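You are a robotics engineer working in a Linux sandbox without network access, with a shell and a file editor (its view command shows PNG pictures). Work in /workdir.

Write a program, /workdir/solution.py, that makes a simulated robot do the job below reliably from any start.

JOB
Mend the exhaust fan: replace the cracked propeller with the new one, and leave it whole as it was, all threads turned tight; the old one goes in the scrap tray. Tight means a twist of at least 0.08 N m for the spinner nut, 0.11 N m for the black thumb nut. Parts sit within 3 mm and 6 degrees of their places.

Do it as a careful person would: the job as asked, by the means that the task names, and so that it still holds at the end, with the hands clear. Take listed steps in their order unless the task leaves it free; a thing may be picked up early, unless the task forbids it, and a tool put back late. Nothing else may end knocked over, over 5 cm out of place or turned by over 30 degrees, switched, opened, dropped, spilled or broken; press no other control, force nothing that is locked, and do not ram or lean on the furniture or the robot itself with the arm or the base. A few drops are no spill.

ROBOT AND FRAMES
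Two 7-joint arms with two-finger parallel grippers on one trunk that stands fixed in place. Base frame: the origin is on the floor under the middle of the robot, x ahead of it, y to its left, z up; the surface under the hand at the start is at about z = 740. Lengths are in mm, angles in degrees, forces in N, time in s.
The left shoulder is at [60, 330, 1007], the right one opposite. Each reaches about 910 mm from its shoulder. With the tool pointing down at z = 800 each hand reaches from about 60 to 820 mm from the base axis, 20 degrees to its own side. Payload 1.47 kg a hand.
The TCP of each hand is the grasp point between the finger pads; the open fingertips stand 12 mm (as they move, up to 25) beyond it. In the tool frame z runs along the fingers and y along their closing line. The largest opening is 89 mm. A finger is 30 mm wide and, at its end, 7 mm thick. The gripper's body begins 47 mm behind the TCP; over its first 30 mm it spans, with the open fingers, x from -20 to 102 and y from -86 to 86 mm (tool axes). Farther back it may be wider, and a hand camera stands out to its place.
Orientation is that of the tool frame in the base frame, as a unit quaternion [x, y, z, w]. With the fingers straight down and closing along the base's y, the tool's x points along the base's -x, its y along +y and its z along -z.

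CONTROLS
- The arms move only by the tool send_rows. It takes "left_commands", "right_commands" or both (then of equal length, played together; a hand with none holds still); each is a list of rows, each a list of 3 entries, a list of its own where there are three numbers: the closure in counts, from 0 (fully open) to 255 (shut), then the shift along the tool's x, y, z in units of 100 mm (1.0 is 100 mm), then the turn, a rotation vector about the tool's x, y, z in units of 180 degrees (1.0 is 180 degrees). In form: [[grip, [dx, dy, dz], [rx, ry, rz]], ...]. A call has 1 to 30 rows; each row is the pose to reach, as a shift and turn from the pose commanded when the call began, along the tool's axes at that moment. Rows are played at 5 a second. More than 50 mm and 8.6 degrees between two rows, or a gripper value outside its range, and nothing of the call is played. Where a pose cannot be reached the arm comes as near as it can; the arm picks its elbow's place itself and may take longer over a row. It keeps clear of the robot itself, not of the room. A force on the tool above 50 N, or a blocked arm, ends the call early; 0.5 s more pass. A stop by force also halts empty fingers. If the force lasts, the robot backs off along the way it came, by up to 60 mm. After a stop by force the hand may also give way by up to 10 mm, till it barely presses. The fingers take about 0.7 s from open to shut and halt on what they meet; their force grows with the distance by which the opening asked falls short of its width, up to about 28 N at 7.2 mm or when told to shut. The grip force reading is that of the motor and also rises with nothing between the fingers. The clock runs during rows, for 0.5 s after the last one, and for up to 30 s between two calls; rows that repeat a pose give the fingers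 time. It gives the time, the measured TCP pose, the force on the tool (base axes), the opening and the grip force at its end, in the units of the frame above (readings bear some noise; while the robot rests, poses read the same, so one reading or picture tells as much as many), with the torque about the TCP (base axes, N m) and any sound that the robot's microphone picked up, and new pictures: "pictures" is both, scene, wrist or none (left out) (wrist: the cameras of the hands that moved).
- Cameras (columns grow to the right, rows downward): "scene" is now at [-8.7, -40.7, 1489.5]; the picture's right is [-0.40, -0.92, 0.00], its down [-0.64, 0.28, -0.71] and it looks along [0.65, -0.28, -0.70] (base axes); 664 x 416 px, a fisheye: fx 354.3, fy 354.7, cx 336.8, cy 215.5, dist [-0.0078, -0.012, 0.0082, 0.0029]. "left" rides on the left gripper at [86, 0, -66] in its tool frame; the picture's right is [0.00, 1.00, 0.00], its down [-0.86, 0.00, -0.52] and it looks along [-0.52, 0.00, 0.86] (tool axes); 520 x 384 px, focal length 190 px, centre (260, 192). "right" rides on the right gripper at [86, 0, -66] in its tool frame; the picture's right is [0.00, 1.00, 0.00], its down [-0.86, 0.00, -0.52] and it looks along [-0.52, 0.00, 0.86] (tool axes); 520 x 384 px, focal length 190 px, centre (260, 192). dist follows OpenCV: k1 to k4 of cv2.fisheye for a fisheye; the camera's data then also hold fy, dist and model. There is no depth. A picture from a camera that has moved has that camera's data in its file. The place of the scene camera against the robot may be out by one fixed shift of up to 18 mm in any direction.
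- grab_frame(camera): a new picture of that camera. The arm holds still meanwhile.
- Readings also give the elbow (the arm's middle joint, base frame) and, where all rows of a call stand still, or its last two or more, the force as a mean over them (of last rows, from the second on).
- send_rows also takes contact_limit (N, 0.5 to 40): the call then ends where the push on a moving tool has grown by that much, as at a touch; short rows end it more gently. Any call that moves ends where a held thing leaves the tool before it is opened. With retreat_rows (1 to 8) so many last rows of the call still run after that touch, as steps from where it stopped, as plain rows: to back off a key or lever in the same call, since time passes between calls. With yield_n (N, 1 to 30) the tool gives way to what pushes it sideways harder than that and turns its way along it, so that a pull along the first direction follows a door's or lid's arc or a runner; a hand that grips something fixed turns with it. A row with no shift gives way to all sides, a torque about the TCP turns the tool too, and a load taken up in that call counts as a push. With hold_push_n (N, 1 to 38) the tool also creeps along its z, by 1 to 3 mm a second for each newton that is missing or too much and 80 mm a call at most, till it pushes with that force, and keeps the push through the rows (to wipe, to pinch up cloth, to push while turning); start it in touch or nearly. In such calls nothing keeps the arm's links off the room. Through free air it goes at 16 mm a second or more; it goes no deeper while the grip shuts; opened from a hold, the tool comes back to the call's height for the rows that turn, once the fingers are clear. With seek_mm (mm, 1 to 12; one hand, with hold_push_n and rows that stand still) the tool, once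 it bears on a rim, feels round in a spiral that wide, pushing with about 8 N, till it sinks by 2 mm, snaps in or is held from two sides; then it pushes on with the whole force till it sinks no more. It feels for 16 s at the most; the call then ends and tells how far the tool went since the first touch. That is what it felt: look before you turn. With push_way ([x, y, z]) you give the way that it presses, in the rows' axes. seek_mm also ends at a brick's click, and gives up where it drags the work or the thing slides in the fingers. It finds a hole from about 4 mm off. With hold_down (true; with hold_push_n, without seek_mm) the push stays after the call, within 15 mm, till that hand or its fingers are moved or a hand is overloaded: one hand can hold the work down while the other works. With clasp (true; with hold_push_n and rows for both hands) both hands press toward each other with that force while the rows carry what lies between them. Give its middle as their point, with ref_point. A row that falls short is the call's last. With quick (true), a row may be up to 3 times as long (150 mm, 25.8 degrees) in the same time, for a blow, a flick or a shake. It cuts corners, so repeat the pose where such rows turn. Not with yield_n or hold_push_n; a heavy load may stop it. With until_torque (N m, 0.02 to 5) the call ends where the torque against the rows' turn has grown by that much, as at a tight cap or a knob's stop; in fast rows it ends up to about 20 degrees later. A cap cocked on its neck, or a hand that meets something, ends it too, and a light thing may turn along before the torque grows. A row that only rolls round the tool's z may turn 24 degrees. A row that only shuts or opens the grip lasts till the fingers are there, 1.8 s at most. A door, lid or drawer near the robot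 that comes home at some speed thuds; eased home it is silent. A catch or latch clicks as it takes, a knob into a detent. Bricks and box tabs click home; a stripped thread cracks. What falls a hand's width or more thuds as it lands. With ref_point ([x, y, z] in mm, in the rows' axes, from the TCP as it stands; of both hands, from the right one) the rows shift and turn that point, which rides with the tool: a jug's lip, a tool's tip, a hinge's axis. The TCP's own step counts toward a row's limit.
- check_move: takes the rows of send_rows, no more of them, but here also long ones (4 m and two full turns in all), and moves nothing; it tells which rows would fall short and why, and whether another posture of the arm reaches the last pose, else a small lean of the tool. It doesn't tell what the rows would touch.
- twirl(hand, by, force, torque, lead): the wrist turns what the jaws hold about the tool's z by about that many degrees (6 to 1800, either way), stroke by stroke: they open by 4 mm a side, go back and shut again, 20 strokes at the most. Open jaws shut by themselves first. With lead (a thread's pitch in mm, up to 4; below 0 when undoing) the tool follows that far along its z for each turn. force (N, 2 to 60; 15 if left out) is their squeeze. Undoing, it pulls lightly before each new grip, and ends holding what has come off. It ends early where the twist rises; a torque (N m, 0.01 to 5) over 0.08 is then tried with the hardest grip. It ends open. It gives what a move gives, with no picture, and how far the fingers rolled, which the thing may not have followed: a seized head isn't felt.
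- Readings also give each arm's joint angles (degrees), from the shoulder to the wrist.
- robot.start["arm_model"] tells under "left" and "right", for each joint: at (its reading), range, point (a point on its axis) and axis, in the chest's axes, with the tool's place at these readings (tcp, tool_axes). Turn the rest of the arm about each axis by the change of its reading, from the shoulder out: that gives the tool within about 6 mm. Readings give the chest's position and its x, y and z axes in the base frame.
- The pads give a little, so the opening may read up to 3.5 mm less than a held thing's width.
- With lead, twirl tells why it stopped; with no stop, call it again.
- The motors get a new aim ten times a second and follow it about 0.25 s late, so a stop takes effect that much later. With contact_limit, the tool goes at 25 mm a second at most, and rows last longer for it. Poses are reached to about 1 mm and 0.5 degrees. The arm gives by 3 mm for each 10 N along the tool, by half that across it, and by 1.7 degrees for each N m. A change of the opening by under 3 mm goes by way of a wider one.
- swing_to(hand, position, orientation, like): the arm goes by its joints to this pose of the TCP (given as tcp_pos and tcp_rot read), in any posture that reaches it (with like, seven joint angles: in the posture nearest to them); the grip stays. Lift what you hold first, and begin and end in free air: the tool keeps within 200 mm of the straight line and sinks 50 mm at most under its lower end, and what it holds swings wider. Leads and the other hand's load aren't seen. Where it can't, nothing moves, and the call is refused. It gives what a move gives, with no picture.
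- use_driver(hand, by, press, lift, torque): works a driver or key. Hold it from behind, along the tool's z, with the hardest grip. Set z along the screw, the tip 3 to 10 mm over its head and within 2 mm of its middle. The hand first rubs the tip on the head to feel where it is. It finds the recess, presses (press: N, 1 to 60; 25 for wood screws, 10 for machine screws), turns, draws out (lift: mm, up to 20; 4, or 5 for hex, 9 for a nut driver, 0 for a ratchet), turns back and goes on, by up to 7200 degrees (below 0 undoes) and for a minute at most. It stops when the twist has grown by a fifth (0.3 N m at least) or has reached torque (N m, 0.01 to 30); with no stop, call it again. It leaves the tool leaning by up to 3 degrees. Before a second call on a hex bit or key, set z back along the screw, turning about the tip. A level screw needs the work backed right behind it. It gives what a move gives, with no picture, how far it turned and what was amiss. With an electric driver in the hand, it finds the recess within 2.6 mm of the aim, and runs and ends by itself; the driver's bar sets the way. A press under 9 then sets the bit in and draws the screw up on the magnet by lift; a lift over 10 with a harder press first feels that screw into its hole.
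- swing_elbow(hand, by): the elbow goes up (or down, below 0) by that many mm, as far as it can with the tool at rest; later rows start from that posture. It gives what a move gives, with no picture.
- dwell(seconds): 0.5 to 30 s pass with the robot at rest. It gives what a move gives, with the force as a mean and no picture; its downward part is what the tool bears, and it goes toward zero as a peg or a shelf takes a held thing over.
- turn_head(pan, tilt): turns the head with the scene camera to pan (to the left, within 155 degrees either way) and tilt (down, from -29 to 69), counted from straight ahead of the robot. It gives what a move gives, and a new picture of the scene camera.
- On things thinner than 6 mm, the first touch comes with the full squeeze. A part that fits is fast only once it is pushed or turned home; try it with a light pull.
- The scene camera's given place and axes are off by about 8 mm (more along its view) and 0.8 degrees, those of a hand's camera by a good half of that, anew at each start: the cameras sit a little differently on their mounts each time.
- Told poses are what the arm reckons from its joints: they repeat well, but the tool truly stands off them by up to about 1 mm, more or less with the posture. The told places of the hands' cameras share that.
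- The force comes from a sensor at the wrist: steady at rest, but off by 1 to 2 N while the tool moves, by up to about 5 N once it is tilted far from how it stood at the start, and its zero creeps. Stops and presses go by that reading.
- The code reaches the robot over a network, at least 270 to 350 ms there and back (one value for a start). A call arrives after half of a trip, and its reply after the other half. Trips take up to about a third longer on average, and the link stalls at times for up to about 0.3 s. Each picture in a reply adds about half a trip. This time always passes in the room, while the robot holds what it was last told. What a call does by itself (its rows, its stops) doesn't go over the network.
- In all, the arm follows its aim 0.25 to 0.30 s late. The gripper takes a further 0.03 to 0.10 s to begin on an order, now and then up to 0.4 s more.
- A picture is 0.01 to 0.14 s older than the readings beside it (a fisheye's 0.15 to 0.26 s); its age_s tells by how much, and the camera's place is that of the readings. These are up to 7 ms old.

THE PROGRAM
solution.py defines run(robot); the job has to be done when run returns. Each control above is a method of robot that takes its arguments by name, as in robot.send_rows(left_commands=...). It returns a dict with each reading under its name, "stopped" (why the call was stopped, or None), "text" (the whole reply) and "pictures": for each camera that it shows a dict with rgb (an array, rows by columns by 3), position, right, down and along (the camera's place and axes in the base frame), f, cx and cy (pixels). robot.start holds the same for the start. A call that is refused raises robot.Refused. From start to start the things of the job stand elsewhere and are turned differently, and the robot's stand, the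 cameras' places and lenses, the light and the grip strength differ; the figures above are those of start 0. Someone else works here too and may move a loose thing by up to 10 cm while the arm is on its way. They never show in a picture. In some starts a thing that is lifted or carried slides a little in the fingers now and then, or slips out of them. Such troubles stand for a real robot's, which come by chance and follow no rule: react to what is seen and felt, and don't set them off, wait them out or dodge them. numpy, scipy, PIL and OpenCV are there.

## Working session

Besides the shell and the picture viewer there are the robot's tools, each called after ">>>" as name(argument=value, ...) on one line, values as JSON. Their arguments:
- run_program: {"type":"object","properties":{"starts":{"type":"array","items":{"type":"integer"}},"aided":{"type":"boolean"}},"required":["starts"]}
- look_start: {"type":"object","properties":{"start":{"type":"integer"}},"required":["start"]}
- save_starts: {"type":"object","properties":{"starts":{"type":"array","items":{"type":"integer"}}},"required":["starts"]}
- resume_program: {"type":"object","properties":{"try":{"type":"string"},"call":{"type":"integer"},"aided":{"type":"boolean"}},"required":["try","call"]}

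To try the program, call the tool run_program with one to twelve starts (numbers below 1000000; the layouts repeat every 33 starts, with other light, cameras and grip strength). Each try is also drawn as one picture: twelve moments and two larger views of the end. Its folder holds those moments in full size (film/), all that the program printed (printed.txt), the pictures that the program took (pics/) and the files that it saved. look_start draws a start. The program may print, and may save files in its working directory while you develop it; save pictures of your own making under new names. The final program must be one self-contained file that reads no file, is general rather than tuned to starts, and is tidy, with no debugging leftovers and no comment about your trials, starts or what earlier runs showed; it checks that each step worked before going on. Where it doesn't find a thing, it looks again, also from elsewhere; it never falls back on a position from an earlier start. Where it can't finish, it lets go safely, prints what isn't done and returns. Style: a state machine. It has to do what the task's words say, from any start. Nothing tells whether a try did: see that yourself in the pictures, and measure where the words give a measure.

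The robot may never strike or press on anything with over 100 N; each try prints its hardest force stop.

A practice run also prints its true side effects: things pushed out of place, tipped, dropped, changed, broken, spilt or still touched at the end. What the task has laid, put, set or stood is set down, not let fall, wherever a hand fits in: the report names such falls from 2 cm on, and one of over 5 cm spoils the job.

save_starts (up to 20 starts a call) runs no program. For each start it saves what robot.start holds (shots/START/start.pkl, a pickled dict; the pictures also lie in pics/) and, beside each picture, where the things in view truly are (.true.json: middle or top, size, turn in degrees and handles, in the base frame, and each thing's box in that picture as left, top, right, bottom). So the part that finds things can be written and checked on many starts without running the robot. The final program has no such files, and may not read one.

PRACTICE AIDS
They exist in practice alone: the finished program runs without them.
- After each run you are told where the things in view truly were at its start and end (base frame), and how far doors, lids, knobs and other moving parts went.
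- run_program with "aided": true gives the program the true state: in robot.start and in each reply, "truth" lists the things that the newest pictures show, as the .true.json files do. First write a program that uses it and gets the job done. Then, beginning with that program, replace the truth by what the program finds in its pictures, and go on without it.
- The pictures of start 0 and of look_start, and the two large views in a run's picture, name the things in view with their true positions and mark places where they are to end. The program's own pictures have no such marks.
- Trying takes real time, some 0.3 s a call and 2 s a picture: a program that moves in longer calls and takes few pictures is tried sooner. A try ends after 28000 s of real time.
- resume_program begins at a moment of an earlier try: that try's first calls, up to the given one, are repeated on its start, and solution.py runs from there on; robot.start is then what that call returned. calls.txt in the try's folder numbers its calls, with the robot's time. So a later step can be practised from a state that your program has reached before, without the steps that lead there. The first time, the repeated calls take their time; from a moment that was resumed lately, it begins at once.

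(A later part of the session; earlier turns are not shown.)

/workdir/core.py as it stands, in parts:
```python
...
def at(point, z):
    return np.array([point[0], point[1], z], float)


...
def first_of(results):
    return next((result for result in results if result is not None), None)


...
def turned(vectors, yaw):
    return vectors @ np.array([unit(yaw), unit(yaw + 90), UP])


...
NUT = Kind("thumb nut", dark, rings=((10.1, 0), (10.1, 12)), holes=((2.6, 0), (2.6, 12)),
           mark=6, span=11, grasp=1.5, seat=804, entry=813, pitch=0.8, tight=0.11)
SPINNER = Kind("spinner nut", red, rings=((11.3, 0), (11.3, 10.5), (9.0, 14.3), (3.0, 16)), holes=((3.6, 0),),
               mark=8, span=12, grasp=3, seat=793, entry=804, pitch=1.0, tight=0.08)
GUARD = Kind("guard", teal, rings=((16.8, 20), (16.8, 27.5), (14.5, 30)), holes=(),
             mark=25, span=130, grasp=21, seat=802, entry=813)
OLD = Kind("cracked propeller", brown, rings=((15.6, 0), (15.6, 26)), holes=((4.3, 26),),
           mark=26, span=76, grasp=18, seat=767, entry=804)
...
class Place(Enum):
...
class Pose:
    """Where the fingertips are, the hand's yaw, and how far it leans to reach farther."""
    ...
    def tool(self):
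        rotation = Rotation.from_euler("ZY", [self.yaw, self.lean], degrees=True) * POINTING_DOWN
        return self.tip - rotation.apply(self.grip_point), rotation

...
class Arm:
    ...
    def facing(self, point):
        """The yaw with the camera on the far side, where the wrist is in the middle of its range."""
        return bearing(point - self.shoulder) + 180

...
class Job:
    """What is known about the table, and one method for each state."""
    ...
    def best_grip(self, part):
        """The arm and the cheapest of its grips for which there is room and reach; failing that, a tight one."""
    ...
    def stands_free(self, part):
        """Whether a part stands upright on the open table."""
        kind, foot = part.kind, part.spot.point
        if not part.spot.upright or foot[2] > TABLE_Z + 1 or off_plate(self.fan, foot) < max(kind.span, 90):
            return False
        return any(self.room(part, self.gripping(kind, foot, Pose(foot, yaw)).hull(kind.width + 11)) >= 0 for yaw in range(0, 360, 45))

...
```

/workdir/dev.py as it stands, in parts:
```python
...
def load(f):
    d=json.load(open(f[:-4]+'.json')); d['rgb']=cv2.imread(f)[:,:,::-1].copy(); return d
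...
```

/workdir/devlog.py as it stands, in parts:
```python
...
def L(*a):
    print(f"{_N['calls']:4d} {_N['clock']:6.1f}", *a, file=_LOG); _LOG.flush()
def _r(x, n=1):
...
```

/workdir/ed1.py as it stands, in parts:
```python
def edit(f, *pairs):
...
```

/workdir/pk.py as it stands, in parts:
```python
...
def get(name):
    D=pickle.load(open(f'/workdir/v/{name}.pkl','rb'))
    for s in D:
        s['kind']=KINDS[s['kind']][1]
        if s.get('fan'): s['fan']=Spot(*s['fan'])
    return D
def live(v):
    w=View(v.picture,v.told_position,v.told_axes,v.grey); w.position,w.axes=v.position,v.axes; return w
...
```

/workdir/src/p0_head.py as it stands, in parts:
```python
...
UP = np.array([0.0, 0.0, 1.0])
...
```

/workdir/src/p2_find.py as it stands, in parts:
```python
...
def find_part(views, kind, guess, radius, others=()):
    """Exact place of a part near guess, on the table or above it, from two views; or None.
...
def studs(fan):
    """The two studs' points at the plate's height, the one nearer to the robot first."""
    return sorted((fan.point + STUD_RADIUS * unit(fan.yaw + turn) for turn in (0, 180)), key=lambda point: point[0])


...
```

```bash
cd /workdir && sed -n 400,800p src/p4_job.py
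```

```text
            raise Trouble(f"the {part.kind.name} has shifted in the fingers")
        tabs = part.kind is GUARD and fit_tabs(view, foot)
        if tabs:
            hold.twist += wrap(tabs.yaw - pose.yaw - hold.twist, 180)

    # ---- threads

    def turning_lean(self, arm, part):
        """The lean with which the arm can turn this nut on its seat."""
        tip = at(self.seat(part), OVER_FAN + 5)
        return next((lean for lean in (0.0, 22.0) if arm.reaches(Pose(tip, arm.facing(tip) + half_stroke(lean), lean))), 32.0)

    def nut_foot(self, part):
        """The foot point of a nut that is more or less screwed on."""
        return self.seat(part) + UP * part.kind.pitch * np.clip(part.undone, 0, THREAD_TURN) / 360

    def unscrew(self, arm, part):
        """From above a nut, undo it stroke by stroke and lift it off."""
        kind, facing, swing = part.kind, arm.facing(self.seat(part)), half_stroke(arm.pose.lean)
        arm.turn_freely(facing - swing, kind.open_grip)
        free_force = arm.force[2]
        self.grasp(arm, kind, self.nut_foot(part), arm.pose)
        part.tight, part.undone = False, max(part.undone, 0.0)
        hang = arm.pose.tip[2] - self.nut_foot(part)[2]
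        for _ in range(math.ceil((THREAD_TURN + 900) / (2 * swing))):
            part.undone += 2 * swing
            steps = arm.turning(Pose(self.nut_foot(part) + hang * UP, facing + swing, arm.pose.lean), SHUT)
            if part.undone < THREAD_TURN - 500:
                arm.play(steps)
            elif not arm.tugs(steps, free_force) and self.lift_off(arm, part, Spot(self.nut_foot(part))):
                return
            self.check_grip(arm, kind)
            arm.turn_freely(facing - swing, kind.open_grip)
            free_force = arm.force[2]
        raise Trouble(f"the {kind.name} does not come off")

    def start_thread(self, arm, part, free_force):
        """Turn the offered nut on with a light push, till it holds against a pull."""
        kind, sunk, swing = part.kind, arm.pose, half_stroke(arm.pose.lean)
        self.leave(arm, Place.FAN)
        part.undone = THREAD_TURN
        for press in np.linspace(0.7, 2.2, math.ceil(400 / swing)):
            goal = sunk.raised(-kind.pitch * swing / 180).turned_to(sunk.yaw - 2 * swing)
            arm.pose = sunk.raised(-press)
            if arm.tugs(arm.turning(goal.raised(-press), SHUT, None if sunk.lean else 15.0), free_force):
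                arm.pose = goal
                part.undone -= 2 * swing
                return
            self.check_grip(arm, kind)
            arm.move(goal.at_height(sunk.tip[2]), step=1.5)
            arm.turn_freely(sunk.yaw, kind.open_grip)
            free_force = arm.force[2]
            arm.set_grip(SHUT)
        raise Trouble(f"the {kind.name} does not take the thread")

    def run_down(self, arm, part):
        """Screw a started nut down stroke by stroke, and tighten it when the twist comes."""
        kind, swing = part.kind, half_stroke(arm.pose.lean)
        first = arm.facing(arm.pose.tip) + swing
        lowest = self.gripping(kind, self.seat(part), arm.pose).tip[2]
        snug = False
        while part.undone > -1200:
            arm.turn_freely(first, kind.open_grip)
            if snug and self.tighten(arm, part):
                break
            start, near = arm.pose, part.undone < 800
            goal = start.at_height(max(lowest, start.tip[2] - kind.pitch * swing / 180)).turned_to(first - 2 * swing)
            steps = arm.turning(goal, SHUT, 10.0 if near and not start.lean else None)
            snug = arm.play(steps, until_torque=0.11 if near else 0.2)
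            self.check_grip(arm, kind)
            part.undone -= start.yaw - arm.pose.yaw
            arm.pose = start.toward(goal, (start.yaw - arm.pose.yaw) / (start.yaw - goal.yaw))
        arm.set_grip(kind.open_grip)
        arm.move(arm.pose.raised(10), arm.pose.at_height(OVER_FAN + 8))
        if not -1200 < part.undone < 700:
            raise Trouble(f"the {kind.name} did not get tight at its seat")
        part.tight = True

    def tighten(self, arm, part):
        """Turn a nut on in short steps and read the twist at rest. True if it is well past tight, False if it runs free."""
        zero, wanted, twists = arm.twist, 1.7 * part.kind.tight, [0.0]
        arm.set_grip(SHUT)
        while len(twists) < 12 and min(twists[-2:]) < wanted:
            by = 2.0 if twists[-1] >= wanted else 6.0
            steps = arm.turning(arm.pose.turned_to(arm.pose.yaw - by), SHUT, 3.0)
            arm.play(steps + steps[-1:])
            self.check_grip(arm, part.kind)
            part.undone -= by
            twists.append(arm.twist - zero)
            if len(twists) > 4 and max(twists[-2:]) < 0.04:
                break
        return min(twists[-2:]) > 1.3 * part.kind.tight

    def take_off_nut(self, part):
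        if part.place is Place.FAN:
            arm = self.arm_for(self.seat(part))
            lean = self.turning_lean(arm, part)
            arm.grip = part.kind.open_grip
            self.hover(arm, lambda: Pose(at(self.seat(part), OVER_FAN + 5), arm.facing(self.seat(part)), lean))
            self.unscrew(arm, part)
            self.put_aside(arm)

    def put_on_nut(self, part):
        """Screw a nut on; one that was left half on is first taken off again."""
        if not part.tight:
            self.take_off_nut(part)
            arm = self.arm_for(self.seat(part), part.spot.point)
            self.pick(arm, part, self.turning_lean(arm, part))
            free_force = self.offer(arm, lambda: arm.facing(self.seat(part)), half_stroke(arm.pose.lean))
            self.start_thread(arm, part, free_force)
            self.run_down(arm, part)

    # ---- fallen parts

    def grips_on(self, arm, part):
        """Ways to take a part however it lies, as (cost, pose, line to come in on, the lean at which it is upright)."""
        kind, axis = part.kind, part.spot.axis
        mark, facing = part.spot.point + kind.mark * axis, arm.facing(part.spot.point)
        first = facing if abs(axis[2]) > 0.99 else arm.nearest_yaw(mark, bearing(axis), 180)
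        for yaw, lean in product(first + np.arange(-195, 196, 15), LEANS):
            middle, askew = (LEANS[0] + LEANS[-1]) / 2, abs(axis @ unit(yaw + 90)) > 0.12
            level = lean if askew else middle + wrap(lean - bearing((axis[2], axis @ unit(yaw))) - middle)
            if abs(yaw - facing) > 120 or not kind.pitch and (askew or abs(level) > 40):
                continue
            _, rotation = Pose(mark, yaw, lean).tool()
            if kind.pitch:
                normal, base = UP, mark + (2 + finger_dip(lean) - (kind.mark if axis[2] else kind.width / 2)) * UP
            else:
                normal, base = axis, mark + (kind.grasp + finger_dip(level) - kind.mark) * axis + rotation.apply([(level - lean) / 4, 0, 0])
            left = 90 if askew else abs(level - np.clip(level, LEANS[0], LEANS[-1]))
            cost = max(left - 25, 0) + 0.15 * abs(lean) + (0.05 if kind.pitch else 0.6) * abs(level) + 0.04 * abs(yaw - facing)
            cost += 25 * sum(apart(tip, base) < 15 and abs(turn - yaw) + abs(slope - lean) < 25 for tip, turn, slope in self.failed_grips)
            for rise, shift, line in product((0, 2.5, 5)[:2 + bool(kind.pitch)], (0, -7, 7), [UP] + [-rotation.apply(UP)] * (lean != 0)):
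                pose = Pose(base + rise * normal + shift * np.cross(unit(yaw + 90), normal), yaw, lean)
                yield cost + 2 * rise + 0.7 * abs(shift) + 8 * (line is not UP), pose, line, level

    def best_grip(self, part):
        """The arm and the cheapest of its grips for which there is room and reach; failing that, a tight one."""
        arms = sorted(self.arms, key=lambda arm: apart(arm.shoulder, part.spot.point))
        opening, beyond = part.kind.width + 11, set()
        for least, arm in product((0, -3), arms):
            for _, pose, line, level in sorted(self.grips_on(arm, part), key=lambda grip: grip[0]):
                path = [pose.at_height(z, line) for z in np.linspace(OVER_FAN + 7, pose.tip[2], 14)]
                key = (arm, pose.yaw, pose.lean, line is UP)
                if key in beyond or any(self.room(part, step.hull(opening)) < least for step in path[::-1]):
                    continue
                if arm.reaches(path[0]) and arm.reaches(pose) and self.ready(arm).manages(self.route(arm, path[0])[::-3][::-1] + path[3::5]):
                    return arm, pose, line, level
                beyond.add(key)
        raise Trouble(f"no hand gets at the {part.kind.name}")

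    def fetch(self, part):
        """Take a fallen part as it lies, turn it as far toward the upright as the wrist goes and put it on the open table."""
        kind = part.kind
        arm, pose, line, level = self.best_grip(part)
        start, lean = pose.at_height(OVER_FAN + 7, line), float(np.clip(level, LEANS[0], LEANS[-1]))
        arm.grip = kind.open_grip
        arm.move(*self.route(arm, start))
        arm.feel(pose.tip[2], creep=5, line=line)
        if np.linalg.norm(arm.pose.tip - pose.tip) < 4.5:
            arm.set_grip(SHUT)
        if arm.grip != SHUT or arm.opening < kind.least_opening or arm.feel(start.tip[2], creep=0, limit=5, line=line):
            self.failed_grips.append((pose.tip, pose.yaw, pose.lean))
            arm.set_grip(kind.open_grip)
            arm.move(start, step=8)
            raise Trouble(f"the {kind.name} could not be lifted")
        arm.hold, part.place = Hold(part, kind.grasp + 6, part.spot.yaw - pose.yaw, level - lean), Place.HAND
        arm.move(replace(start.at_height(OVER_FAN + arm.hold.hang), lean=lean), may_fall_short=True)
        self.set_down(arm, self.parking_place(arm), Place.LOST)
        arm.park()

    def stands_free(self, part):
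        """Whether a part stands upright on the open table."""
        kind, foot = part.kind, part.spot.point
        if not part.spot.upright or foot[2] > TABLE_Z + 1 or off_plate(self.fan, foot) < max(kind.span, 90):
            return False
        return any(self.room(part, self.gripping(kind, foot, Pose(foot, yaw)).hull(kind.width + 11)) >= 0 for yaw in range(0, 360, 45))

    def retrieve(self, part):
        """Find a fallen part and handle it till it stands upright on the open table."""
        for _ in range(6):
            seen = self.search(self.arm_for(part.spot.point), part)
            propeller_in_way = part is self.spinner and Place.FAN in (self.old.place, self.new.place)
            if propeller_in_way and (not seen or self.in_duct(part.spot.point)):
                self.clear_duct()
            elif not seen:
                raise Trouble(f"the {part.kind.name} is nowhere to be seen")
            elif self.stands_free(part):
                part.place = Place.TABLE
                return
            else:
                self.fetch(part)
        raise Trouble(f"the {part.kind.name} does not come upright")

    def clear_duct(self):
        """Take the propeller off its shaft, to get at what lies under it."""
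        if self.old.place is Place.FAN:
            self.scrap()
        else:
            arm = self.arm_for(self.fan.point)
            self.take_off(arm, self.new, arm.lean_for([at(self.fan.point, OVER_FAN + 25)]), lambda: arm.facing(self.fan.point))
            self.put_aside(arm)

    # ---- the states

    def survey(self):
        for arm in self.arms:
            arm.park()
        for pan, tilt in ((-8, 52), (-30, 45), (15, 45)):
            view = self.scene(pan, tilt)
            rough = spot_fan(view, WORK_AREA, 420)
            if rough:
                break
        else:
            raise Trouble("the fan is nowhere to be seen")
        self.fan = rough
        views = self.calibrate(self.left)
        shift = self.fan.point - rough.point
        if np.linalg.norm(shift) < 40:
            self.scene_shift, view.position = self.scene_shift + shift, view.position + shift
        along, across = (sum(nut_share(seen, stud) for seen in views for stud in studs(Spot(self.fan.point, self.fan.yaw + turn)))
                         for turn in (0, 90))
        if max(along, across) < 1.5:
            raise Trouble("no thumb nuts show on the fan")
        self.fan.yaw += 90 * (across > along)
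        self.tray = spot_tray(view, WORK_AREA, 480, 0.3)
        propeller = spot_part(view, NEW, WORK_AREA, 480)
        self.new.spot = None if propeller is None else Spot(propeller)
        return State.NUTS_OFF

    def nuts_off(self):
        for nut in self.nuts:
            self.take_off_nut(nut)
        return State.GUARD_OFF

    def guard_off(self):
        if self.guard.place is Place.FAN:
            arm = self.arm_for(self.fan.point)
            lean = arm.lean_for([at(self.fan.point, OVER_FAN + 25)], 45)
            self.take_off(arm, self.guard, lean, lambda: arm.nearest_yaw(self.fan.point, self.fan.yaw - 90, 180))
            self.put_aside(arm)
        return State.SPINNER_OFF

    def spinner_off(self):
        if self.blades is None:
            arm = self.arm_for(self.fan.point)
            view = self.hover(arm, lambda: arm.viewpoint(self.fan.point, 200, slant=8))
            self.blades = blade_yaw(view, OLD, self.seat(self.old)) - self.fan.yaw
        self.take_off_nut(self.spinner)
        return State.SCRAP

    def scrap(self):
        if self.old.place is Place.TRAY:
            return State.PROPELLER_ON
        arm = self.arm_for(self.tray.point if self.tray else self.right.shoulder)
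        self.locate_tray(arm)
        points = [self.tray.point] + [self.fan.point] * (self.old.place is Place.FAN)
        lean = arm.lean_for([at(point, OVER_FAN + 25) for point in points])
        if self.old.place is Place.FAN:
            self.take_off(arm, self.old, lean, lambda: arm.facing(self.fan.point))
        else:
            self.pick(arm, self.old, lean)
        over = Pose(at(self.tray.point, OVER_TABLE + 20 + arm.hold.hang), arm.facing(self.tray.point), arm.pose.lean)
        found = fit_tray(self.look_from(arm, over), self.tray)
        if found is None and self.setbacks[State.SCRAP] < 2:
            raise Trouble("the scrap tray is not where it was")
        self.set_down(arm, (found or self.tray).point, Place.TRAY)
        self.locate_tray(arm)
        if apart(self.old.spot.point, self.tray.point) > 30:
            self.old.place = Place.LOST
            raise Trouble("the cracked propeller does not show in the tray")
        return State.PROPELLER_ON

    def propeller_on(self):
        def yaw_for():
            return arm.nearest_yaw(self.fan.point, self.fan.yaw + self.blades - arm.hold.twist, 90)

        def yaws_for(spot):
            yaw = arm.nearest_yaw(spot.point, spot.yaw - self.fan.yaw - self.blades + arm.facing(self.fan.point), 90)
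            return [yaw, yaw - 90, yaw + 90]

        arm = self.arm_for(self.new.spot.point if self.new.spot else self.right.shoulder)
        self.pick(arm, self.new, arm.lean_for([at(self.fan.point, OVER_FAN + 25)]), yaws_for)
        self.offer(arm, yaw_for)
        self.let_go(arm, Place.FAN)
        return State.SPINNER_ON

    def spinner_on(self):
        self.put_on_nut(self.spinner)
        return State.GUARD_ON

    def guard_on(self):
        def yaws_for(spot):
            yaw = spot.yaw - self.fan.yaw + arm.nearest_yaw(self.fan.point, self.fan.yaw - 90, 180)
            return [arm.nearest_yaw(spot.point, yaw + flip, 360) for flip in (0, 180)]

        arm = self.arm_for(self.fan.point, self.guard.spot.point)
        self.pick(arm, self.guard, arm.lean_for([at(self.fan.point, OVER_FAN + 25)], 45), yaws_for)
        self.offer(arm, lambda: arm.nearest_yaw(self.fan.point, self.fan.yaw - arm.hold.twist, 180))
        self.let_go(arm, Place.FAN)
        return State.NUTS_ON

    def nuts_on(self):
        for nut in self.nuts:
            self.put_on_nut(nut)
        return State.INSPECT

    def inspect(self):
        arm = self.arm_for(self.fan.point)
        view = self.hover(arm, lambda: arm.viewpoint(self.fan.point, 230, arm.nearest_yaw(self.fan.point, self.fan.yaw - 90, 180)))
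        arm.park()
        knob = fit_part(view, GUARD, self.seat(self.guard))
        if knob is None or apart(knob, self.fan.point) > 3:
            raise Trouble("the guard does not show at its place")
        if min(nut_share(view, stud) for stud in studs(self.fan)) < 0.5:
            raise Trouble("a thumb nut does not show on its stud")
        if view.share(blue, self.seat(self.new) + BLADE_HEIGHT * UP + 55 * CIRCLE) < 0.05:
            raise Trouble("the new propeller does not show under the guard")
        return State.DONE

    def recover(self):
        """Empty the hands and bring back what has been dropped; then the interrupted state starts again."""
        for arm in self.arms:
            self.empty(arm)
        for part in sorted(self.parts, key=lambda part: -part.kind.span):
            if part.place is Place.LOST:
                self.retrieve(part)
        for arm in self.arms:
            arm.park()
        return State.PROPELLER_ON if self.task is State.SPINNER_ON and self.new.place is not Place.FAN else self.task

    def empty(self, arm):
        """Put a held part aside; otherwise open the fingers from whatever they may be shut on."""
        if arm.hold:
            over_fan = off_plate(self.fan, arm.pose.tip) < arm.hold.part.kind.span + 30
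            clear = arm.hold.hang + (OVER_FAN if over_fan else OVER_TABLE)
            arm.move(arm.pose.at_height(max(arm.pose.tip[2], clear)), step=15, may_fall_short=True)
            self.put_aside(arm)
        elif not arm.parked:
            arm.set_grip(min(arm.grip, grip_for(max(arm.opening, NUT.width) + 11)))

    def abandon(self):
        """Let go safely, clear the hands away and tell what is left to do."""
        for arm in self.arms:
            for release in (self.empty, self.lower, Arm.park):
                with suppress(Trouble, self.robot.Refused):
                    release(arm)
        states = list(State)
        print("Not done:", "; ".join(state.value for state in states[states.index(self.task):states.index(State.DONE)]))
        self.task = State.ABANDON
        return State.DONE

    def lower(self, arm):
        """Set a held part down on whatever is under it."""
        if arm.hold:
            arm.feel(TABLE_Z + arm.hold.hang - 14, creep=70)
            self.let_go(arm, Place.LOST)

    def step(self, state):
        """Carry out one state and give the next."""
        if state not in (State.RECOVER, State.ABANDON):
            self.task = state
        try:
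            return getattr(self, state.name.lower())()
        except (Trouble, self.robot.Refused) as trouble:
            print(f"Setback, trying to {state.value}: {trouble}")
            self.setbacks[self.task] += 1
            return State.RECOVER if self.setbacks[self.task] <= MOST_SETBACKS else State.ABANDON


def run(robot):
    job, state = Job(robot), State.SURVEY
    while state is not State.DONE:
        state = job.step(state)
    if job.task is State.INSPECT:
        print("The fan is mended.")
```

```bash
cd /workdir && cat devlog.py && cat build.py && cat lg.sh tl.sh && cat ex9.py && cat ex8.py && cat show.py && ls runs
```

```text
# ===== development logging (not part of the final program)
import pickle, sys, traceback, time as _time
_LOG = open('log.txt', 'w')
_N = {'calls': 0, 'clock': 0.0}
def L(*a):
    print(f"{_N['calls']:4d} {_N['clock']:6.1f}", *a, file=_LOG); _LOG.flush()
def _r(x, n=1):
    if isinstance(x, Spot): return f"({_r(x.point, n)} {_r(x.yaw)})"
    if isinstance(x, Pose): return f"<{_r(x.tip, n)} {x.yaw:.1f} {x.lean:.0f}>"
    if isinstance(x, np.ndarray): return '[' + ' '.join(f'{v:.{n}f}' for v in x.ravel()) + ']'
    if isinstance(x, (Kind,)): return x.name
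    if isinstance(x, Part): return x.kind.name + ('' if x.stud is None else str(x.stud))
    if isinstance(x, Arm): return x.name
    if isinstance(x, float): return f'{x:.2f}'
    if isinstance(x, (tuple, list)): return '(' + ','.join(_r(v, n) for v in x[:4]) + ')'
    if isinstance(x, View): return 'view'
    if callable(x): return 'f'
    return str(x)
_SHORT = {'black thumb nut': 'nut', 'small wire guard': 'guard', 'spinner nut': 'spin', 'cracked propeller': 'old', 'new propeller': 'new', 'exhaust fan': 'fan', 'scrap': 'tray'}
class _Robot:
    def __init__(s, r): s._r = r; s.start = r.start; s.Refused = r.Refused
    def __getattr__(s, name):
        f = getattr(s._r, name)
        def g(**kw):
            _N['calls'] += 1
            try: r = f(**kw)
            except s.Refused as e:
                L('REFUSED', name, e); raise
            _N['clock'] = r.get('clock', _N['clock'])
            if r.get('pictures') and r.get('truth'):
                L('    truth', '; '.join(f"{_SHORT.get(t['name'], t['name'])} {' '.join('%g' % v for v in t.get('centre', t.get('top')))} y{t.get('yaw')}" + (f" TILT{t['tilt']}" if t.get('tilt') else '') for t in r['truth'] if t['name'] in _SHORT))
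            if name != 'send_rows': L(name, [l for l in r['text'].split('\n') if not l.startswith(('clock', 'left_', 'right_', 'chest', 'head'))][:2] if name != 'turn_head' else '')
            return r
        return g
_play = Arm.play
def _logged_play(s, steps, may_fall_short=False, **o):
    if len(steps) > 30: return _play(s, steps, may_fall_short, **o)
    who = sys._getframe(1).f_code.co_name
    try: return _play(s, steps, may_fall_short, **o)
    finally:
        r, h = s.reply, s.name
        extra = [l for l in r['text'].split('\n') if not l.startswith(('clock', 'left_', 'right_', 'chest', 'head', 'pict')) and 'joints allow' not in l]
        m = s.measured(steps[-1][1])
        L(f"  {who} {h[0]} n{len(steps)} {_r(m)} e{_r(m.tip - steps[-1][1].tip)} F{_r(np.array(r[h + '_wrist_force']))} Tz{s.twist:.3f} w{s.opening} J1/7={r[h + '_joint angles'][0]:.0f}/{r[h + '_joint angles'][6]:.0f}", str(extra).replace('; the commanded pose is now the measured one', '') if extra else '')
Arm.play = _logged_play
_VIEWS = {}
_look = Arm.look
def _logged_look(s, *p):
    v = _look(s, *p)
    _VIEWS[_N['calls']] = dict(arm=s.name, position=v.position, axes=v.axes, told=(v.told_position, v.told_axes), grey=v.grey, pose=(s.pose.tip, s.pose.yaw, s.pose.lean), tcp=(s.position, s.rotation.as_quat()), truth=s.reply.get('truth'), hold=s.hold and (s.hold.part.kind.name, s.hold.hang, s.hold.twist))
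    pickle.dump(_VIEWS, open('views.pkl', 'wb'))
    return v
Arm.look = _logged_look
def _wrap_fn(name):
    f = globals()[name]
    def g(*a, **k):
        r = f(*a, **k); L(f"    {name}({', '.join(_r(x) for x in a[1:])}) -> {_r(r, 2)}"); return r
    globals()[name] = g
for _n in ('find_fan', 'find_part', 'fit_tray', 'nut_share', 'calibrate', 'find_tray', 'spot_tray', 'free_place', 'blade_yaw', 'fit_tabs'): _wrap_fn(_n)
_fit_part = fit_part
def fit_part(view, kind, foot, *a):
    r = _fit_part(view, kind, foot, *a)
    who = sys._getframe(1).f_code.co_name
    if who not in ('<listcomp>', 'find_part'): L(f"    fit_part[{who}]({kind.name}, {_r(foot)}) -> {None if r is None else _r((r - foot)[:2], 2)}")
    return r
_share = View.share
def _logged_share(s, colour, points):
    r = _share(s, colour, points)
    if colour is blue: L('    blue', _r(r))
    return r
View.share = _logged_share
def _wrap_m(name):
    f = getattr(Job, name)
    def g(s, *a, **k):
        L(f"{name.upper()} {' '.join(_r(x) for x in a)}")
        try: return f(s, *a, **k)
        except Exception as e:
            if not getattr(e, 'seen', False):
                e.seen = True; L('TROUBLE', name, repr(e))
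                if not isinstance(e, Trouble): L(traceback.format_exc())
            raise
    setattr(Job, name, g)
for _n in list(Job.__dict__):
    if _n in ('survey', 'nuts_off', 'guard_off', 'spinner_off', 'scrap', 'propeller_on', 'spinner_on', 'guard_on', 'nuts_on', 'inspect', 'unscrew', 'pick', 'set_down', 'offer', 'start_thread', 'run_down', 'grasp', 'locate', 'recover', 'retrieve', 'abandon', 'tighten', 'take_off'): _wrap_m(_n)
_run = run
def run(robot):
    try: _run(_Robot(robot))
    except Exception as e: L(traceback.format_exc()); print('CRASH', repr(e)[:200])
    print('calls', _N['calls'], 'clock', _N['clock'])
import glob,sys
src=''.join(open(f).read() for f in sorted(glob.glob('/workdir/src/p*.py')))
open('/workdir/core.py','w').write(src)
if len(sys.argv)>1:
    extra=''.join(open(f).read() for f in sys.argv[1:] if f!='final')
    open('/workdir/solution.py','w').write(src+extra)
#!/bin/bash
# lg.sh run from to [t]  -> log lines of calls from..to
f=runs/$1/log.txt
if [ "$4" = t ]; then cat $f; else grep -v "    truth" $f; fi | awk -v a=$2 -v b=$3 '$1+0>=a && $1+0<=b' | sed -e 's/the force on the tool changed by as much as was asked/CONTACT/; s/the torque grew by the amount asked/TORQUE/; s/ ([a-z]* hand)//; s/stopped in row/row/; s/; the commanded pose is now the measured one//' | sed -e "s/'stops so far[^']*',\? \?//; s/; the commanded pose now lies.*//; s/ \[\]$//" | cut -c1-${W:-210}
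#!/bin/bash
# tl.sh run from to name -> log with truth for one name only
W=400 ./lg.sh $1 $2 $3 t | python3 -c "
import sys,re
n='$4'.split(',')
last=None
for l in sys.stdin:
    l=l.rstrip()
    if '    truth' in l:
        h,t=l.split('truth'); s='; '.join(x.strip() for x in t.split(';') if x.strip().split(' ')[0] in n)
        if s!=last: print(h+'T '+s)
        last=s
    elif not re.search('free_place|turn_head|swing_to',l): print(re.sub(r' J1/7=\S+| e\[.*?\]','',l)[:${W:-170}])
"

# ===== experiment: flipped nut, check_move, side views
def resumed(robot):
    robot = _Robot(robot)
    s = dict(robot.start); s['pictures'] = {h: robot.grab_frame(camera=h)['pictures'][h] for h in ('left', 'right')}
    robot.start = s
    return robot
def run(robot):
    robot = resumed(robot)
    job = Job(robot); job.survey()
    nut = job.nuts[0]; nut.place, nut.spot = Place.TABLE, Spot(np.array([396., 71, 740]))
    try: job.put_on_nut(nut); print('tight', nut.tight)
    except Exception as e: print(repr(e)); L(traceback.format_exc())

# ===== experiment: drop parts at random places and take pictures of them
import random
TN = {'thumb nut': 'black thumb nut', 'guard': 'small wire guard'}
def run(robot):
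    robot = _Robot(robot)
    rnd = random.Random(int(abs(robot.start['left_tcp_pos'][0] * 1000 + robot.start['right_tcp_pos'][1] * 77)))
    job = Job(robot); job.survey()
    known = []
    def where(arm, part, near):
        T = [np.array(t['centre'], float) for t in arm.reply.get('truth') or [] if t['name'] == TN.get(part.kind.name, part.kind.name)]
        T = [t for t in T if part.kind is not NUT or all(np.linalg.norm(t - k) > 6 for k in known + [job.seat(n) + 6 * UP for n in job.nuts if n.place is Place.FAN])]
        return min(T, key=lambda t: apart(t, near)) if T else None
    def pictures(part, near):
        arm = job.arm_for(near); found = None
        for turn in (0, -90, 90):
            job.look_at(arm, at(near, TABLE_Z), 290, yaw=arm.facing(near) + turn, slant=18)
            L('WIDE', part.kind.name)
            t = where(arm, part, near); found = found if t is None else t
        if found is None: L('UNSEEN', part.kind.name); return near
        if part.kind is NUT: known.append(found)
        guess = found - part.kind.mark * (part.kind is not GUARD) - 15 * UP * (part.kind is GUARD)
        arm = job.arm_for(guess)
        for aside, slant in ((-50, 12), (50, 12), (0, 30)):
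            job.look_at(arm, guess, 175 + 0.5 * part.kind.span, aside, slant=slant)
        L('SAMPLE', part.kind.name, _r(found))
        return found
    def dropper(lo, hi, toward=None, leans=(0,)):
        def drop(arm):
            part = arm.hold.part
            goal = toward if toward is not None else job.fan.point + [-260, 70 * arm.side, 0]
            d = unit(bearing(goal - arm.pose.tip) + rnd.uniform(-35, 35))
            point = arm.pose.tip + rnd.uniform(lo, hi) * d
            lean = max(arm.pose.lean, rnd.choice(leans), arm.lean_for([at(point, 870)]))
            pose = Pose(at(point, OVER_FAN + arm.hold.hang), arm.facing(point) if part.kind is not GUARD else arm.pose.yaw, lean)
            arm.move(*job.route(arm, pose))
            arm.hold = None
            g = grip_for(part.kind.width + 14)
            arm.play([(g, replace(pose, tip=pose.tip + i * rnd.uniform(0, 8) * d)) for i in (0, 1)] + [(g, replace(pose, tip=pose.tip + 10 * d))] * 2)
            part.place, part.spot = Place.LOST, Spot(at(point, TABLE_Z))
            L('DROPPED', part.kind.name, _r(point - job.fan.point), lean)
            part.spot.point = pictures(part, point)
        return drop
    normal = job.put_aside
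    try:
        job.put_aside = dropper(0, 70, leans=(0, 0, 45)); job.take_off_nut(job.nuts[0])
        job.put_aside = dropper(0, 210, leans=(0, 0, 45)); job.take_off_nut(job.nuts[1])
        if rnd.random() < 0.4:
            job.put_aside = dropper(10, 190); job.guard_off()
        else:
            job.put_aside = normal; job.guard_off()
            job.put_aside = dropper(5, 95); job.spinner_off()
            arm = job.arm_for(job.tray.point)
            lean = arm.lean_for([at(job.fan.point, OVER_FAN + 25)])
            job.take_off(arm, job.old, lean, lambda: arm.facing(job.fan.point))
            dropper(15, 170, job.tray.point)(arm)
            pictures(job.spinner, job.spinner.spot.point)
    except Exception as e:
        L(traceback.format_exc()); print('END', repr(e)[:100])
from dev import *; import core,sys
from core import *
# t19 run:call[:x0,y0,x1,y1] ...
sc=float(sys.argv[1]); cols=int(sys.argv[2]); ims=[]; C={}
for a in sys.argv[3:]:
    run,ks,*crop=a.split(':')
    if run not in C: C[run]=looks(run)
    for k in map(int,ks.split(',')):
        v,i,f=C[run][k]; im=cv2.imread(f)
        if crop:
            c=[int(x) for x in crop[0].split(',')]; im=im[c[1]:c[3],c[0]:c[2]]
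        im=cv2.resize(im,None,fx=sc,fy=sc,interpolation=cv2.INTER_CUBIC); cv2.putText(im,f'{run[4:]}:{k}',(4,16),0,0.55,(0,0,255),2); ims.append(im)
H=max(i.shape[0] for i in ims);W=max(i.shape[1] for i in ims)
ims=[np.pad(i,((0,H-i.shape[0]),(0,W-i.shape[1]),(0,0))) for i in ims]
while len(ims)%cols: ims.append(ims[0]*0)
cv2.imwrite('v/a.png',np.vstack([np.hstack(ims[i:i+cols]) for i in range(0,len(ims),cols)]))
003_start0
004_start0
005_start0
006_start0
006_start1
007_start0
007_start15
007_start2
007_start3
008_start0
009_start0
010_start0
010_start1
010_start17
010_start19
010_start2
010_start23
010_start24
010_start26
010_start30
010_start6
010_start7
010_start9
011_start0
011_start1
011_start17
011_start2
011_start23
011_start7
012_start0
012_start1
012_start17
012_start2
012_start23
012_start7
013_start0
013_start1
013_start17
013_start19
013_start2
013_start22
013_start23
013_start24
013_start29
013_start6
013_start7
013_start9
014_start10
014_start11
014_start12
014_start13
014_start14
014_start16
014_start18
014_start20
014_start3
014_start4
014_start5
014_start8
015_start1
015_start12
015_start17
015_start18
015_start2
015_start20
015_start4
015_start5
015_start6
015_start7
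015_start8
015_start9
016_start12
017_start12
018_start12
```

```bash
cd /workdir && cat dev.py pk.py ed1.py | head -120 && python3 - <<'E'
from ed1 import edit
edit('devlog.py', ("'grasp', 'locate', 'recover'", "'grasp', 'search', 'measure', 'fetch', 'best_grip', 'clear_duct', 'recover'"),
 ("if name != 'send_rows': L(name,", "if name == 'check_move': L(name, r['text'][:150].replace('\\n', ' '))\n            elif name != 'send_rows': L(name,"),
 ("""return f"({_r(x.point, n)} {_r(x.yaw)})\"""", """return f"({_r(x.point, n)} {_r(x.yaw)}" + ('' if x.upright else ' ax' + _r(x.axis, 2)) + ')'"""),
 ("        try: return f(s, *a, **k)\n        except Exception as e:\n            if not getattr", "        try:\n            r = f(s, *a, **k)\n            if name in ('best_grip', 'search'): L('   ->', _r(r))\n            return r\n        except Exception as e:\n            if not getattr"))
E
grep -n "best_grip" devlog.py
```

```text
import json,glob,pickle,numpy as np,cv2
def load(f):
    d=json.load(open(f[:-4]+'.json')); d['rgb']=cv2.imread(f)[:,:,::-1].copy(); return d
def truth(s):
    T={}
    for f in glob.glob(f'shots/{s%33}/pics/*.true.json'):
        for t in json.load(open(f))['things']: T.setdefault(t['name'],t)
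    return T
def pics(run,cam): return sorted(glob.glob(f'runs/{run}/pics/*_{cam}.png'))
S12=[0,1,2,6,7,9,17,19,23,24,26,30]
import re
MOUNT=np.array([[0,1,0],[-.856,0,-.517],[-.517,0,.856]])
def views10(s,h):
    import core
    L=[l for l in open(f'runs/010_start{s}/printed.txt') if l.startswith('play') and f' {h} ' in l]
    out=[]
    for f,l in zip(pics(f'010_start{s}',h)[1:],L):
        d=load(f); p=np.array(eval(re.search(r' p=(\[.*?\])',l).group(1)))
        R=np.array([d['right'],d['down'],d['along']]).T@MOUNT
        out.append(core.View(d,position=p+R@[86.4,0,-66]))
    return out

def looks(run):
    """{call: (View, info, file)} for the logged hand pictures of a run"""
    import core
    V=pickle.load(open(f'runs/{run}/views.pkl','rb')); out={}
    for h in ('left','right'):
        fs=[(f,json.load(open(f[:-4]+'.json'))) for f in pics(run,h)]
        for c,v in V.items():
            if v['arm']!=h: continue
            best=min(fs,key=lambda x: np.linalg.norm(np.array(x[1]['position'])-v['told'][0])+100*np.abs(np.array([x[1][k] for k in('right','down','along')])-v['told'][1]).sum()+0.001*abs(int(x[0].split('/')[-1].split('_')[0])-c))
            d=load(best[0]); w=core.View(d,*v['told'],v['grey']); w.position,w.axes=v['position'],v['axes']
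            if 'opening' in v: w.opening=v['opening']
            out[c]=(w,v,best[0])
    return dict(sorted(out.items()))
def tr(info,name): return [np.array(t.get('centre',t.get('top')),float) for t in (info['truth'] or []) if t['name']==name]
# light pickles: views without their float pictures
import pickle,core,numpy as np
from samples import *
def strip(name):
    D=pickle.load(open(f'/tmp/{name}.pkl','rb'))
    for s in D:
        s['kind']=s['kind'].name; s.pop('infos',None)
        for v in s.get('views',[])+s.get('wide',[])+([s['view']] if 'view' in s else []): v.__dict__.pop('rgb',None)
        if s.get('fan'): s['fan']=(s['fan'].point,s['fan'].yaw)
    pickle.dump(D,open(f'/workdir/v/{name}.pkl','wb'))
def get(name):
    D=pickle.load(open(f'/workdir/v/{name}.pkl','rb'))
    for s in D:
        s['kind']=KINDS[s['kind']][1]
        if s.get('fan'): s['fan']=Spot(*s['fan'])
    return D
def live(v):
    w=View(v.picture,v.told_position,v.told_axes,v.grey); w.position,w.axes=v.position,v.axes; return w
if __name__=='__main__':
    for n in 'SNH': strip(n)
def edit(f, *pairs):
    s=open(f).read()
    for old,new in pairs:
        if isinstance(old,tuple):
            a=s.index(old[0]); b=s.index(old[1],a); s=s[:a]+new+s[b:]
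        else:
            assert s.count(old)==1,(s.count(old),old); s=s.replace(old,new)
    open(f,'w').write(s)
81:            if name in ('best_grip', 'search'): L('   ->', _r(r))
90:    if _n in ('survey', 'nuts_off', 'guard_off', 'spinner_off', 'scrap', 'propeller_on', 'spinner_on', 'guard_on', 'nuts_on', 'inspect', 'unscrew', 'pick', 'set_down', 'offer', 'start_thread', 'run_down', 'grasp', 'search', 'measure', 'fetch', 'best_grip', 'clear_duct', 'recover', 'retrieve', 'abandon', 'tighten', 'take_off'): _wrap_m(_n)
```

```bash
cd /workdir && python3 build.py && cat samples.py t28.py && python3 - <<'E'
from pk import *
for n in 'S':
    D=get(n); print(len(D)); print({k:(type(v).__name__) for k,v in D[0].items()})
E
```

```text
from dev import *; import core
from core import *
KINDS={'thumb nut':('black thumb nut',NUT),'spinner nut':('spinner nut',SPINNER),'guard':('small wire guard',GUARD),'cracked propeller':('cracked propeller',OLD),'new propeller':('new propeller',NEW)}
def samples(runs=None):
    out=[]
    for run in runs or sorted(r[5:] for r in glob.glob('runs/015_*')):
        A=looks(run); wide=[]; drop=None
        for l in open(f'runs/{run}/log.txt'):
            c=int(l.split()[0]) if l.split() and l.split()[0].isdigit() else None
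            if ' WIDE ' in l: wide.append(c)
            if ' DROPPED ' in l: drop=l.split('[')[1].strip()
            if ' UNSEEN ' in l: print(run,l.strip(),drop); wide=[]
            m=re.search(r'SAMPLE (.*?) \[(.*)\]',l)
            if m:
                tn,kind=KINDS[m[1]]; p=np.array([float(x) for x in m[2].split()])
                ks=[k for k in A if k<=c][-3:]
                T=[t for k in wide+ks for t in A[k][1]['truth'] if t['name']==tn and np.linalg.norm(np.array(t['centre'])-p)<8]
                F=[t for k in ks for t in A[k][1]['truth'] if t['name']=='exhaust fan']
                fan=Spot(at(F[0]['centre'],802),F[0]['yaw']+225) if F else None
                out.append(dict(run=run,kind=kind,truth=T[-1],p=np.array(T[-1]['centre']),ks=ks,views=[A[k][0] for k in ks],wide=[A[k][0] for k in wide],fan=fan,drop=drop,infos=[A[k][1] for k in ks])); wide=[]
    return out
def crop(v,p,half=60,sc=1.5):
    px=v.project(p[None])[0].astype(int); im=v.picture['rgb'][:,:,::-1]
    px=np.clip(px,-100,600)
    im=np.pad(im,((400,400),(400,400),(0,0)))[px[1]+400-half:px[1]+400+half,px[0]+400-half:px[0]+400+half]
    return cv2.resize(im,None,fx=sc,fy=sc,interpolation=cv2.INTER_CUBIC)
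def sheet(ims,cols,f='v/a.png'):
    ims=list(ims)
    while len(ims)%cols: ims.append(ims[0]*0)
    cv2.imwrite(f,np.vstack([np.hstack(ims[i:i+cols]) for i in range(0,len(ims),cols)]))
if __name__=='__main__':
    S=samples(); pickle.dump(S,open('/tmp/S.pkl','wb')); ims=[]
    for i,s in enumerate(S):
        rel=s['p']-at(s['fan'].point,0) if s['fan'] else None
        print(i,s['run'][4:],s['kind'].name,'drop',s['drop'],'-> rel',rel,'tilt',s['truth'].get('tilt'),'off',round(off_plate(s['fan'],s['p'])) if s['fan'] else None)
        if s['kind'].pitch and off_plate(s['fan'],s['p'])<45:
            for v in s['views']:
                im=crop(v,s['p'],40,2); cv2.putText(im,str(i),(4,16),0,0.55,(0,0,255),2); ims.append(im)
    sheet(ims,12)
from pk import *
import sys,time,collections,itertools
CH={'thumb nut':6,'spinner nut':8,'guard':15,'cracked propeller':13,'new propeller':13}
_mp=core.match_part; last=[]
def mp(*a,**k):
    r=_mp(*a,**k); last.append(max(x[0] for x in r)); return r
core.match_part=mp
rng=np.random.default_rng(1); E=collections.defaultdict(list)
for i,s in enumerate(get(sys.argv[1])):
    kind=s['kind']; views=[live(v) for v in s['views']]
    guess=s.get('guess',at(s['p']+rng.uniform(-15,15,3),740)); t0=time.time()
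    twins=[at(q,804) for q in studs(s['fan'])] if s['fan'] and kind is NUT else ()
    sp=first_of(find_part(list(pair),kind,guess,r,twins) for pair in itertools.combinations(views,2) for r in (40,150))
    if sp is None: print(i,kind.name[:6],'none',s['truth'].get('tilt'),np.round(last[-2:],2)); continue
    e=sp.point+CH[kind.name]*sp.axis-s['p']; tl=math.degrees(math.acos(sp.axis[2]))
    E[kind.name].append([apart(e,0*e),abs(e[2]),min(last[-2:]),np.mean(last[-2:])])
    if sys.argv[1]=='S' and (not kind.pitch or s['truth'].get('tilt') not in (0,) or np.linalg.norm(e)>2.5) or np.linalg.norm(e)>2 or (tl>1 and sys.argv[1]=='N'): print(i,kind.name[:6],'true',s['truth'].get('tilt'),'->',round(tl),round(bearing(sp.axis)),'err',np.round(e,1),np.round(last[-2:],2),'%.1fs'%(time.time()-t0))
for k,e in E.items(): e=np.array(e); print(k,len(e),'xy %.2f %.2f z %.2f %.2f  min %.2f meanmin %.2f'%(e[:,0].mean(),e[:,0].max(),e[:,1].mean(),e[:,1].max(),e[:,2].min(),e[:,3].min()))
44
{'run': 'str', 'kind': 'Kind', 'truth': 'dict', 'p': 'ndarray', 'ks': 'list', 'views': 'list', 'wide': 'list', 'fan': 'Spot', 'drop': 'str'}
```

```bash
cd /workdir && cat > t31.py <<'E'
from pk import *
import sys,time,itertools,pickle
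class R:
    Refused=ValueError
    def __init__(s,st): s.start=st
    def check_move(s,**k): assert len(list(k.values())[0])<=30; return {'text':'every row is in reach'}
st=pickle.load(open('shots/0/start.pkl','rb'))
rng=np.random.default_rng(1)
for i,s in enumerate(get('S')):
    kind=s['kind']; views=[live(v) for v in s['views']]
    if not s['fan']: continue
    guess=at(s['p']+rng.uniform(-15,15,3),740)
    twins=[at(q,804) for q in studs(s['fan'])] if kind is NUT else ()
    sp=first_of(find_part(list(pair),kind,guess,r,twins) for pair in itertools.combinations(views,2) for r in (40,150))
    if sp is None: print(i,kind.name,'none'); continue
    job=Job(R(st)); job.fan=s['fan']; job.ready=lambda a:a
    for a in job.arms:
        tip=np.array([380.,400*a.side,975]); a.pose=Pose(tip,a.facing(tip)); a.aim=a.pose.tool()
    part={NUT:job.nuts[0],GUARD:job.guard,SPINNER:job.spinner,OLD:job.old}[kind]
    for p in job.parts:
        if p is part: break
        p.place=Place.TABLE
    if kind is NUT: job.nuts[1].place=Place.TABLE
    part.place=Place.LOST; part.spot=sp
    if sp.yaw is None: sp.yaw=0
    t0=time.time()
    rel=turned(sp.point+kind.mark*sp.axis-at(job.fan.point,0),-job.fan.yaw-45)
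    head=f"{i} {kind.name[:7]} rel {np.round(rel)} tilt {math.degrees(math.acos(sp.axis[2])):.0f}"
    if job.stands_free(part): print(head,'free'); continue
    try:
        arm,pose,line,level=job.best_grip(part)
        print(head,arm.name,'d',np.round(pose.tip-sp.point-kind.mark*sp.axis),'yaw %.0f lean %.0f level %.0f'%(pose.yaw-arm.facing(pose.tip),pose.lean,level),'UP' if line is UP else 'along','%.1fs'%(time.time()-t0))
    except Trouble as e: print(head,e,'%.1fs'%(time.time()-t0))
E
python3 t31.py
```

```text
0 thumb n rel [128. -80. 746.] tilt 0 left d [-7.  2. -2.] yaw 0 lean 12 level 12 UP 0.1s
1 thumb n rel [254. -80. 746.] tilt 0 free
2 thumb n rel [-75.  71. 809.] tilt 0 right d [ 5. -4. -2.] yaw -60 lean 12 level 12 UP 0.2s
3 guard rel [ 66.  28. 827.] tilt 0 right d [ 0.  0. -4.] yaw 0 lean 0 level 0 UP 0.0s
4 thumb n rel [140. -94. 750.] tilt 90 left d [-0.  0. -5.] yaw 0 lean 45 level -45 UP 0.1s
5 thumb nut none
6 spinner nut none
7 cracked rel [ 30. 149. 793.] tilt 30 right d [ -2.  -2. -10.] yaw 29 lean 32 level 2 UP 0.0s
8 spinner rel [ 13.  58. 755.] tilt 0 no hand gets at the spinner nut 2.8s
9 thumb n rel [101. -61. 808.] tilt 0 left d [ 0.  0. -4.] yaw -15 lean 0 level 0 UP 0.1s
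10 thumb n rel [ 93.  52. 807.] tilt 0 right d [0. 0. 1.] yaw 0 lean -12 level -12 UP 0.1s
11 guard rel [ 33.   2. 837.] tilt 0 left d [ 0.  0. -4.] yaw 0 lean 0 level 0 UP 0.0s
12 thumb n rel [ 275. -103.  746.] tilt 0 free
13 thumb n rel [ -2.  12. 837.] tilt 0 left d [ 0.  0. -2.] yaw -15 lean -12 level -12 UP 0.1s
14 guard rel [135.  53. 804.] tilt 28 left d [-5. -2. -5.] yaw 49 lean 22 level -6 UP 0.0s
15 thumb nut none
16 thumb n rel [-73. 133. 746.] tilt 0 right d [ 0.  0. -2.] yaw 60 lean 12 level 12 UP 0.1s
17 guard rel [101.  12. 828.] tilt 0 left d [ 0.  0. -4.] yaw 0 lean 0 level 0 UP 0.0s
18 thumb n rel [103. -79. 807.] tilt 0 left d [ 0.  0. -4.] yaw 15 lean 0 level 0 UP 0.1s
19 thumb n rel [-130.  117.  746.] tilt 0 right d [ 0.  0. -1.] yaw 45 lean 45 level 45 along 0.6s
20 spinner rel [ 66. -58. 810.] tilt 0 left d [ 0.  0. -6.] yaw 0 lean 0 level 0 UP 0.1s
21 cracked rel [ -0.  31. 824.] tilt 0 left d [ 0.  0. -8.] yaw 0 lean 0 level 0 UP 0.0s
22 spinner rel [ 66. -58. 812.] tilt 0 left d [ 0.  0. -6.] yaw 0 lean 0 level 0 UP 0.1s
23 thumb n rel [144. -61. 746.] tilt 0 left d [ 0.  0. -2.] yaw 0 lean 12 level 12 UP 0.1s
24 thumb n rel [-23.  95. 807.] tilt 0 left d [ 2. -7.  5.] yaw -45 lean 22 level 22 UP 0.5s
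25 spinner rel [ 64. -27. 751.] tilt 90 no hand gets at the spinner nut 2.6s
26 thumb n rel [126. -55. 746.] tilt 0 left d [-7.  1. -2.] yaw 15 lean 12 level 12 UP 0.1s
27 thumb nut none
28 thumb n rel [ 38. 132. 746.] tilt 0 right d [ 0.  0. -4.] yaw -105 lean 0 level 0 UP 0.1s
29 guard rel [ 51.  -0. 828.] tilt 0 left d [ 0.  0. -4.] yaw 0 lean 0 level 0 UP 0.0s
30 thumb n rel [141. -71. 746.] tilt 0 left d [ 0.  0. -2.] yaw 0 lean 12 level 12 UP 0.1s
31 thumb n rel [ 92.  37. 807.] tilt 0 right d [-6. -3.  2.] yaw 0 lean 32 level 32 UP 0.3s
32 spinner rel [ 32. -46. 751.] tilt 90 no hand gets at the spinner nut 2.6s
33 cracked rel [-13. 160. 791.] tilt 26 right d [-3. -1. -9.] yaw 18 lean 22 level -3 UP 0.0s
34 spinner rel [ 30. -47. 751.] tilt 90 no hand gets at the spinner nut 2.6s
35 thumb n rel [294. 113. 750.] tilt 90 right d [-0.  0. -6.] yaw 68 lean -12 level 78 UP 0.1s
36 thumb n rel [295. 112. 750.] tilt 90 right d [-0.  0. -6.] yaw 92 lean -12 level 78 UP 0.1s
37 thumb n rel [160. 135. 750.] tilt 90 right d [-0.  0. -8.] yaw 26 lean 0 level 90 UP 0.1s
38 thumb n rel [159. 135. 750.] tilt 90 right d [-0.  0. -8.] yaw 26 lean 0 level 90 UP 0.1s
39 spinner rel [ 243. -255.  748.] tilt 180 left d [ 0.  0. -2.] yaw 0 lean -22 level 158 UP 0.1s
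40 cracked rel [-14.  19. 809.] tilt 26 left d [-3.  1. -9.] yaw -22 lean 22 level -3 UP 0.0s
41 cracked rel [-12.  13. 807.] tilt 26 left d [-3.  1. -9.] yaw -16 lean 22 level -3 UP 0.0s
42 cracked rel [-17.  23. 808.] tilt 24 left d [-2.  2. -9.] yaw -36 lean 22 level -1 UP 0.0s
43 cracked rel [ -0.   1. 798.] tilt 0 left d [ 0.  0. -8.] yaw 0 lean 0 level 0 UP 0.0s
```

```bash
cd /workdir && python3 build.py devlog.py && python3 -c "import solution" && rm -f log.txt
```

```text
(no output)
```

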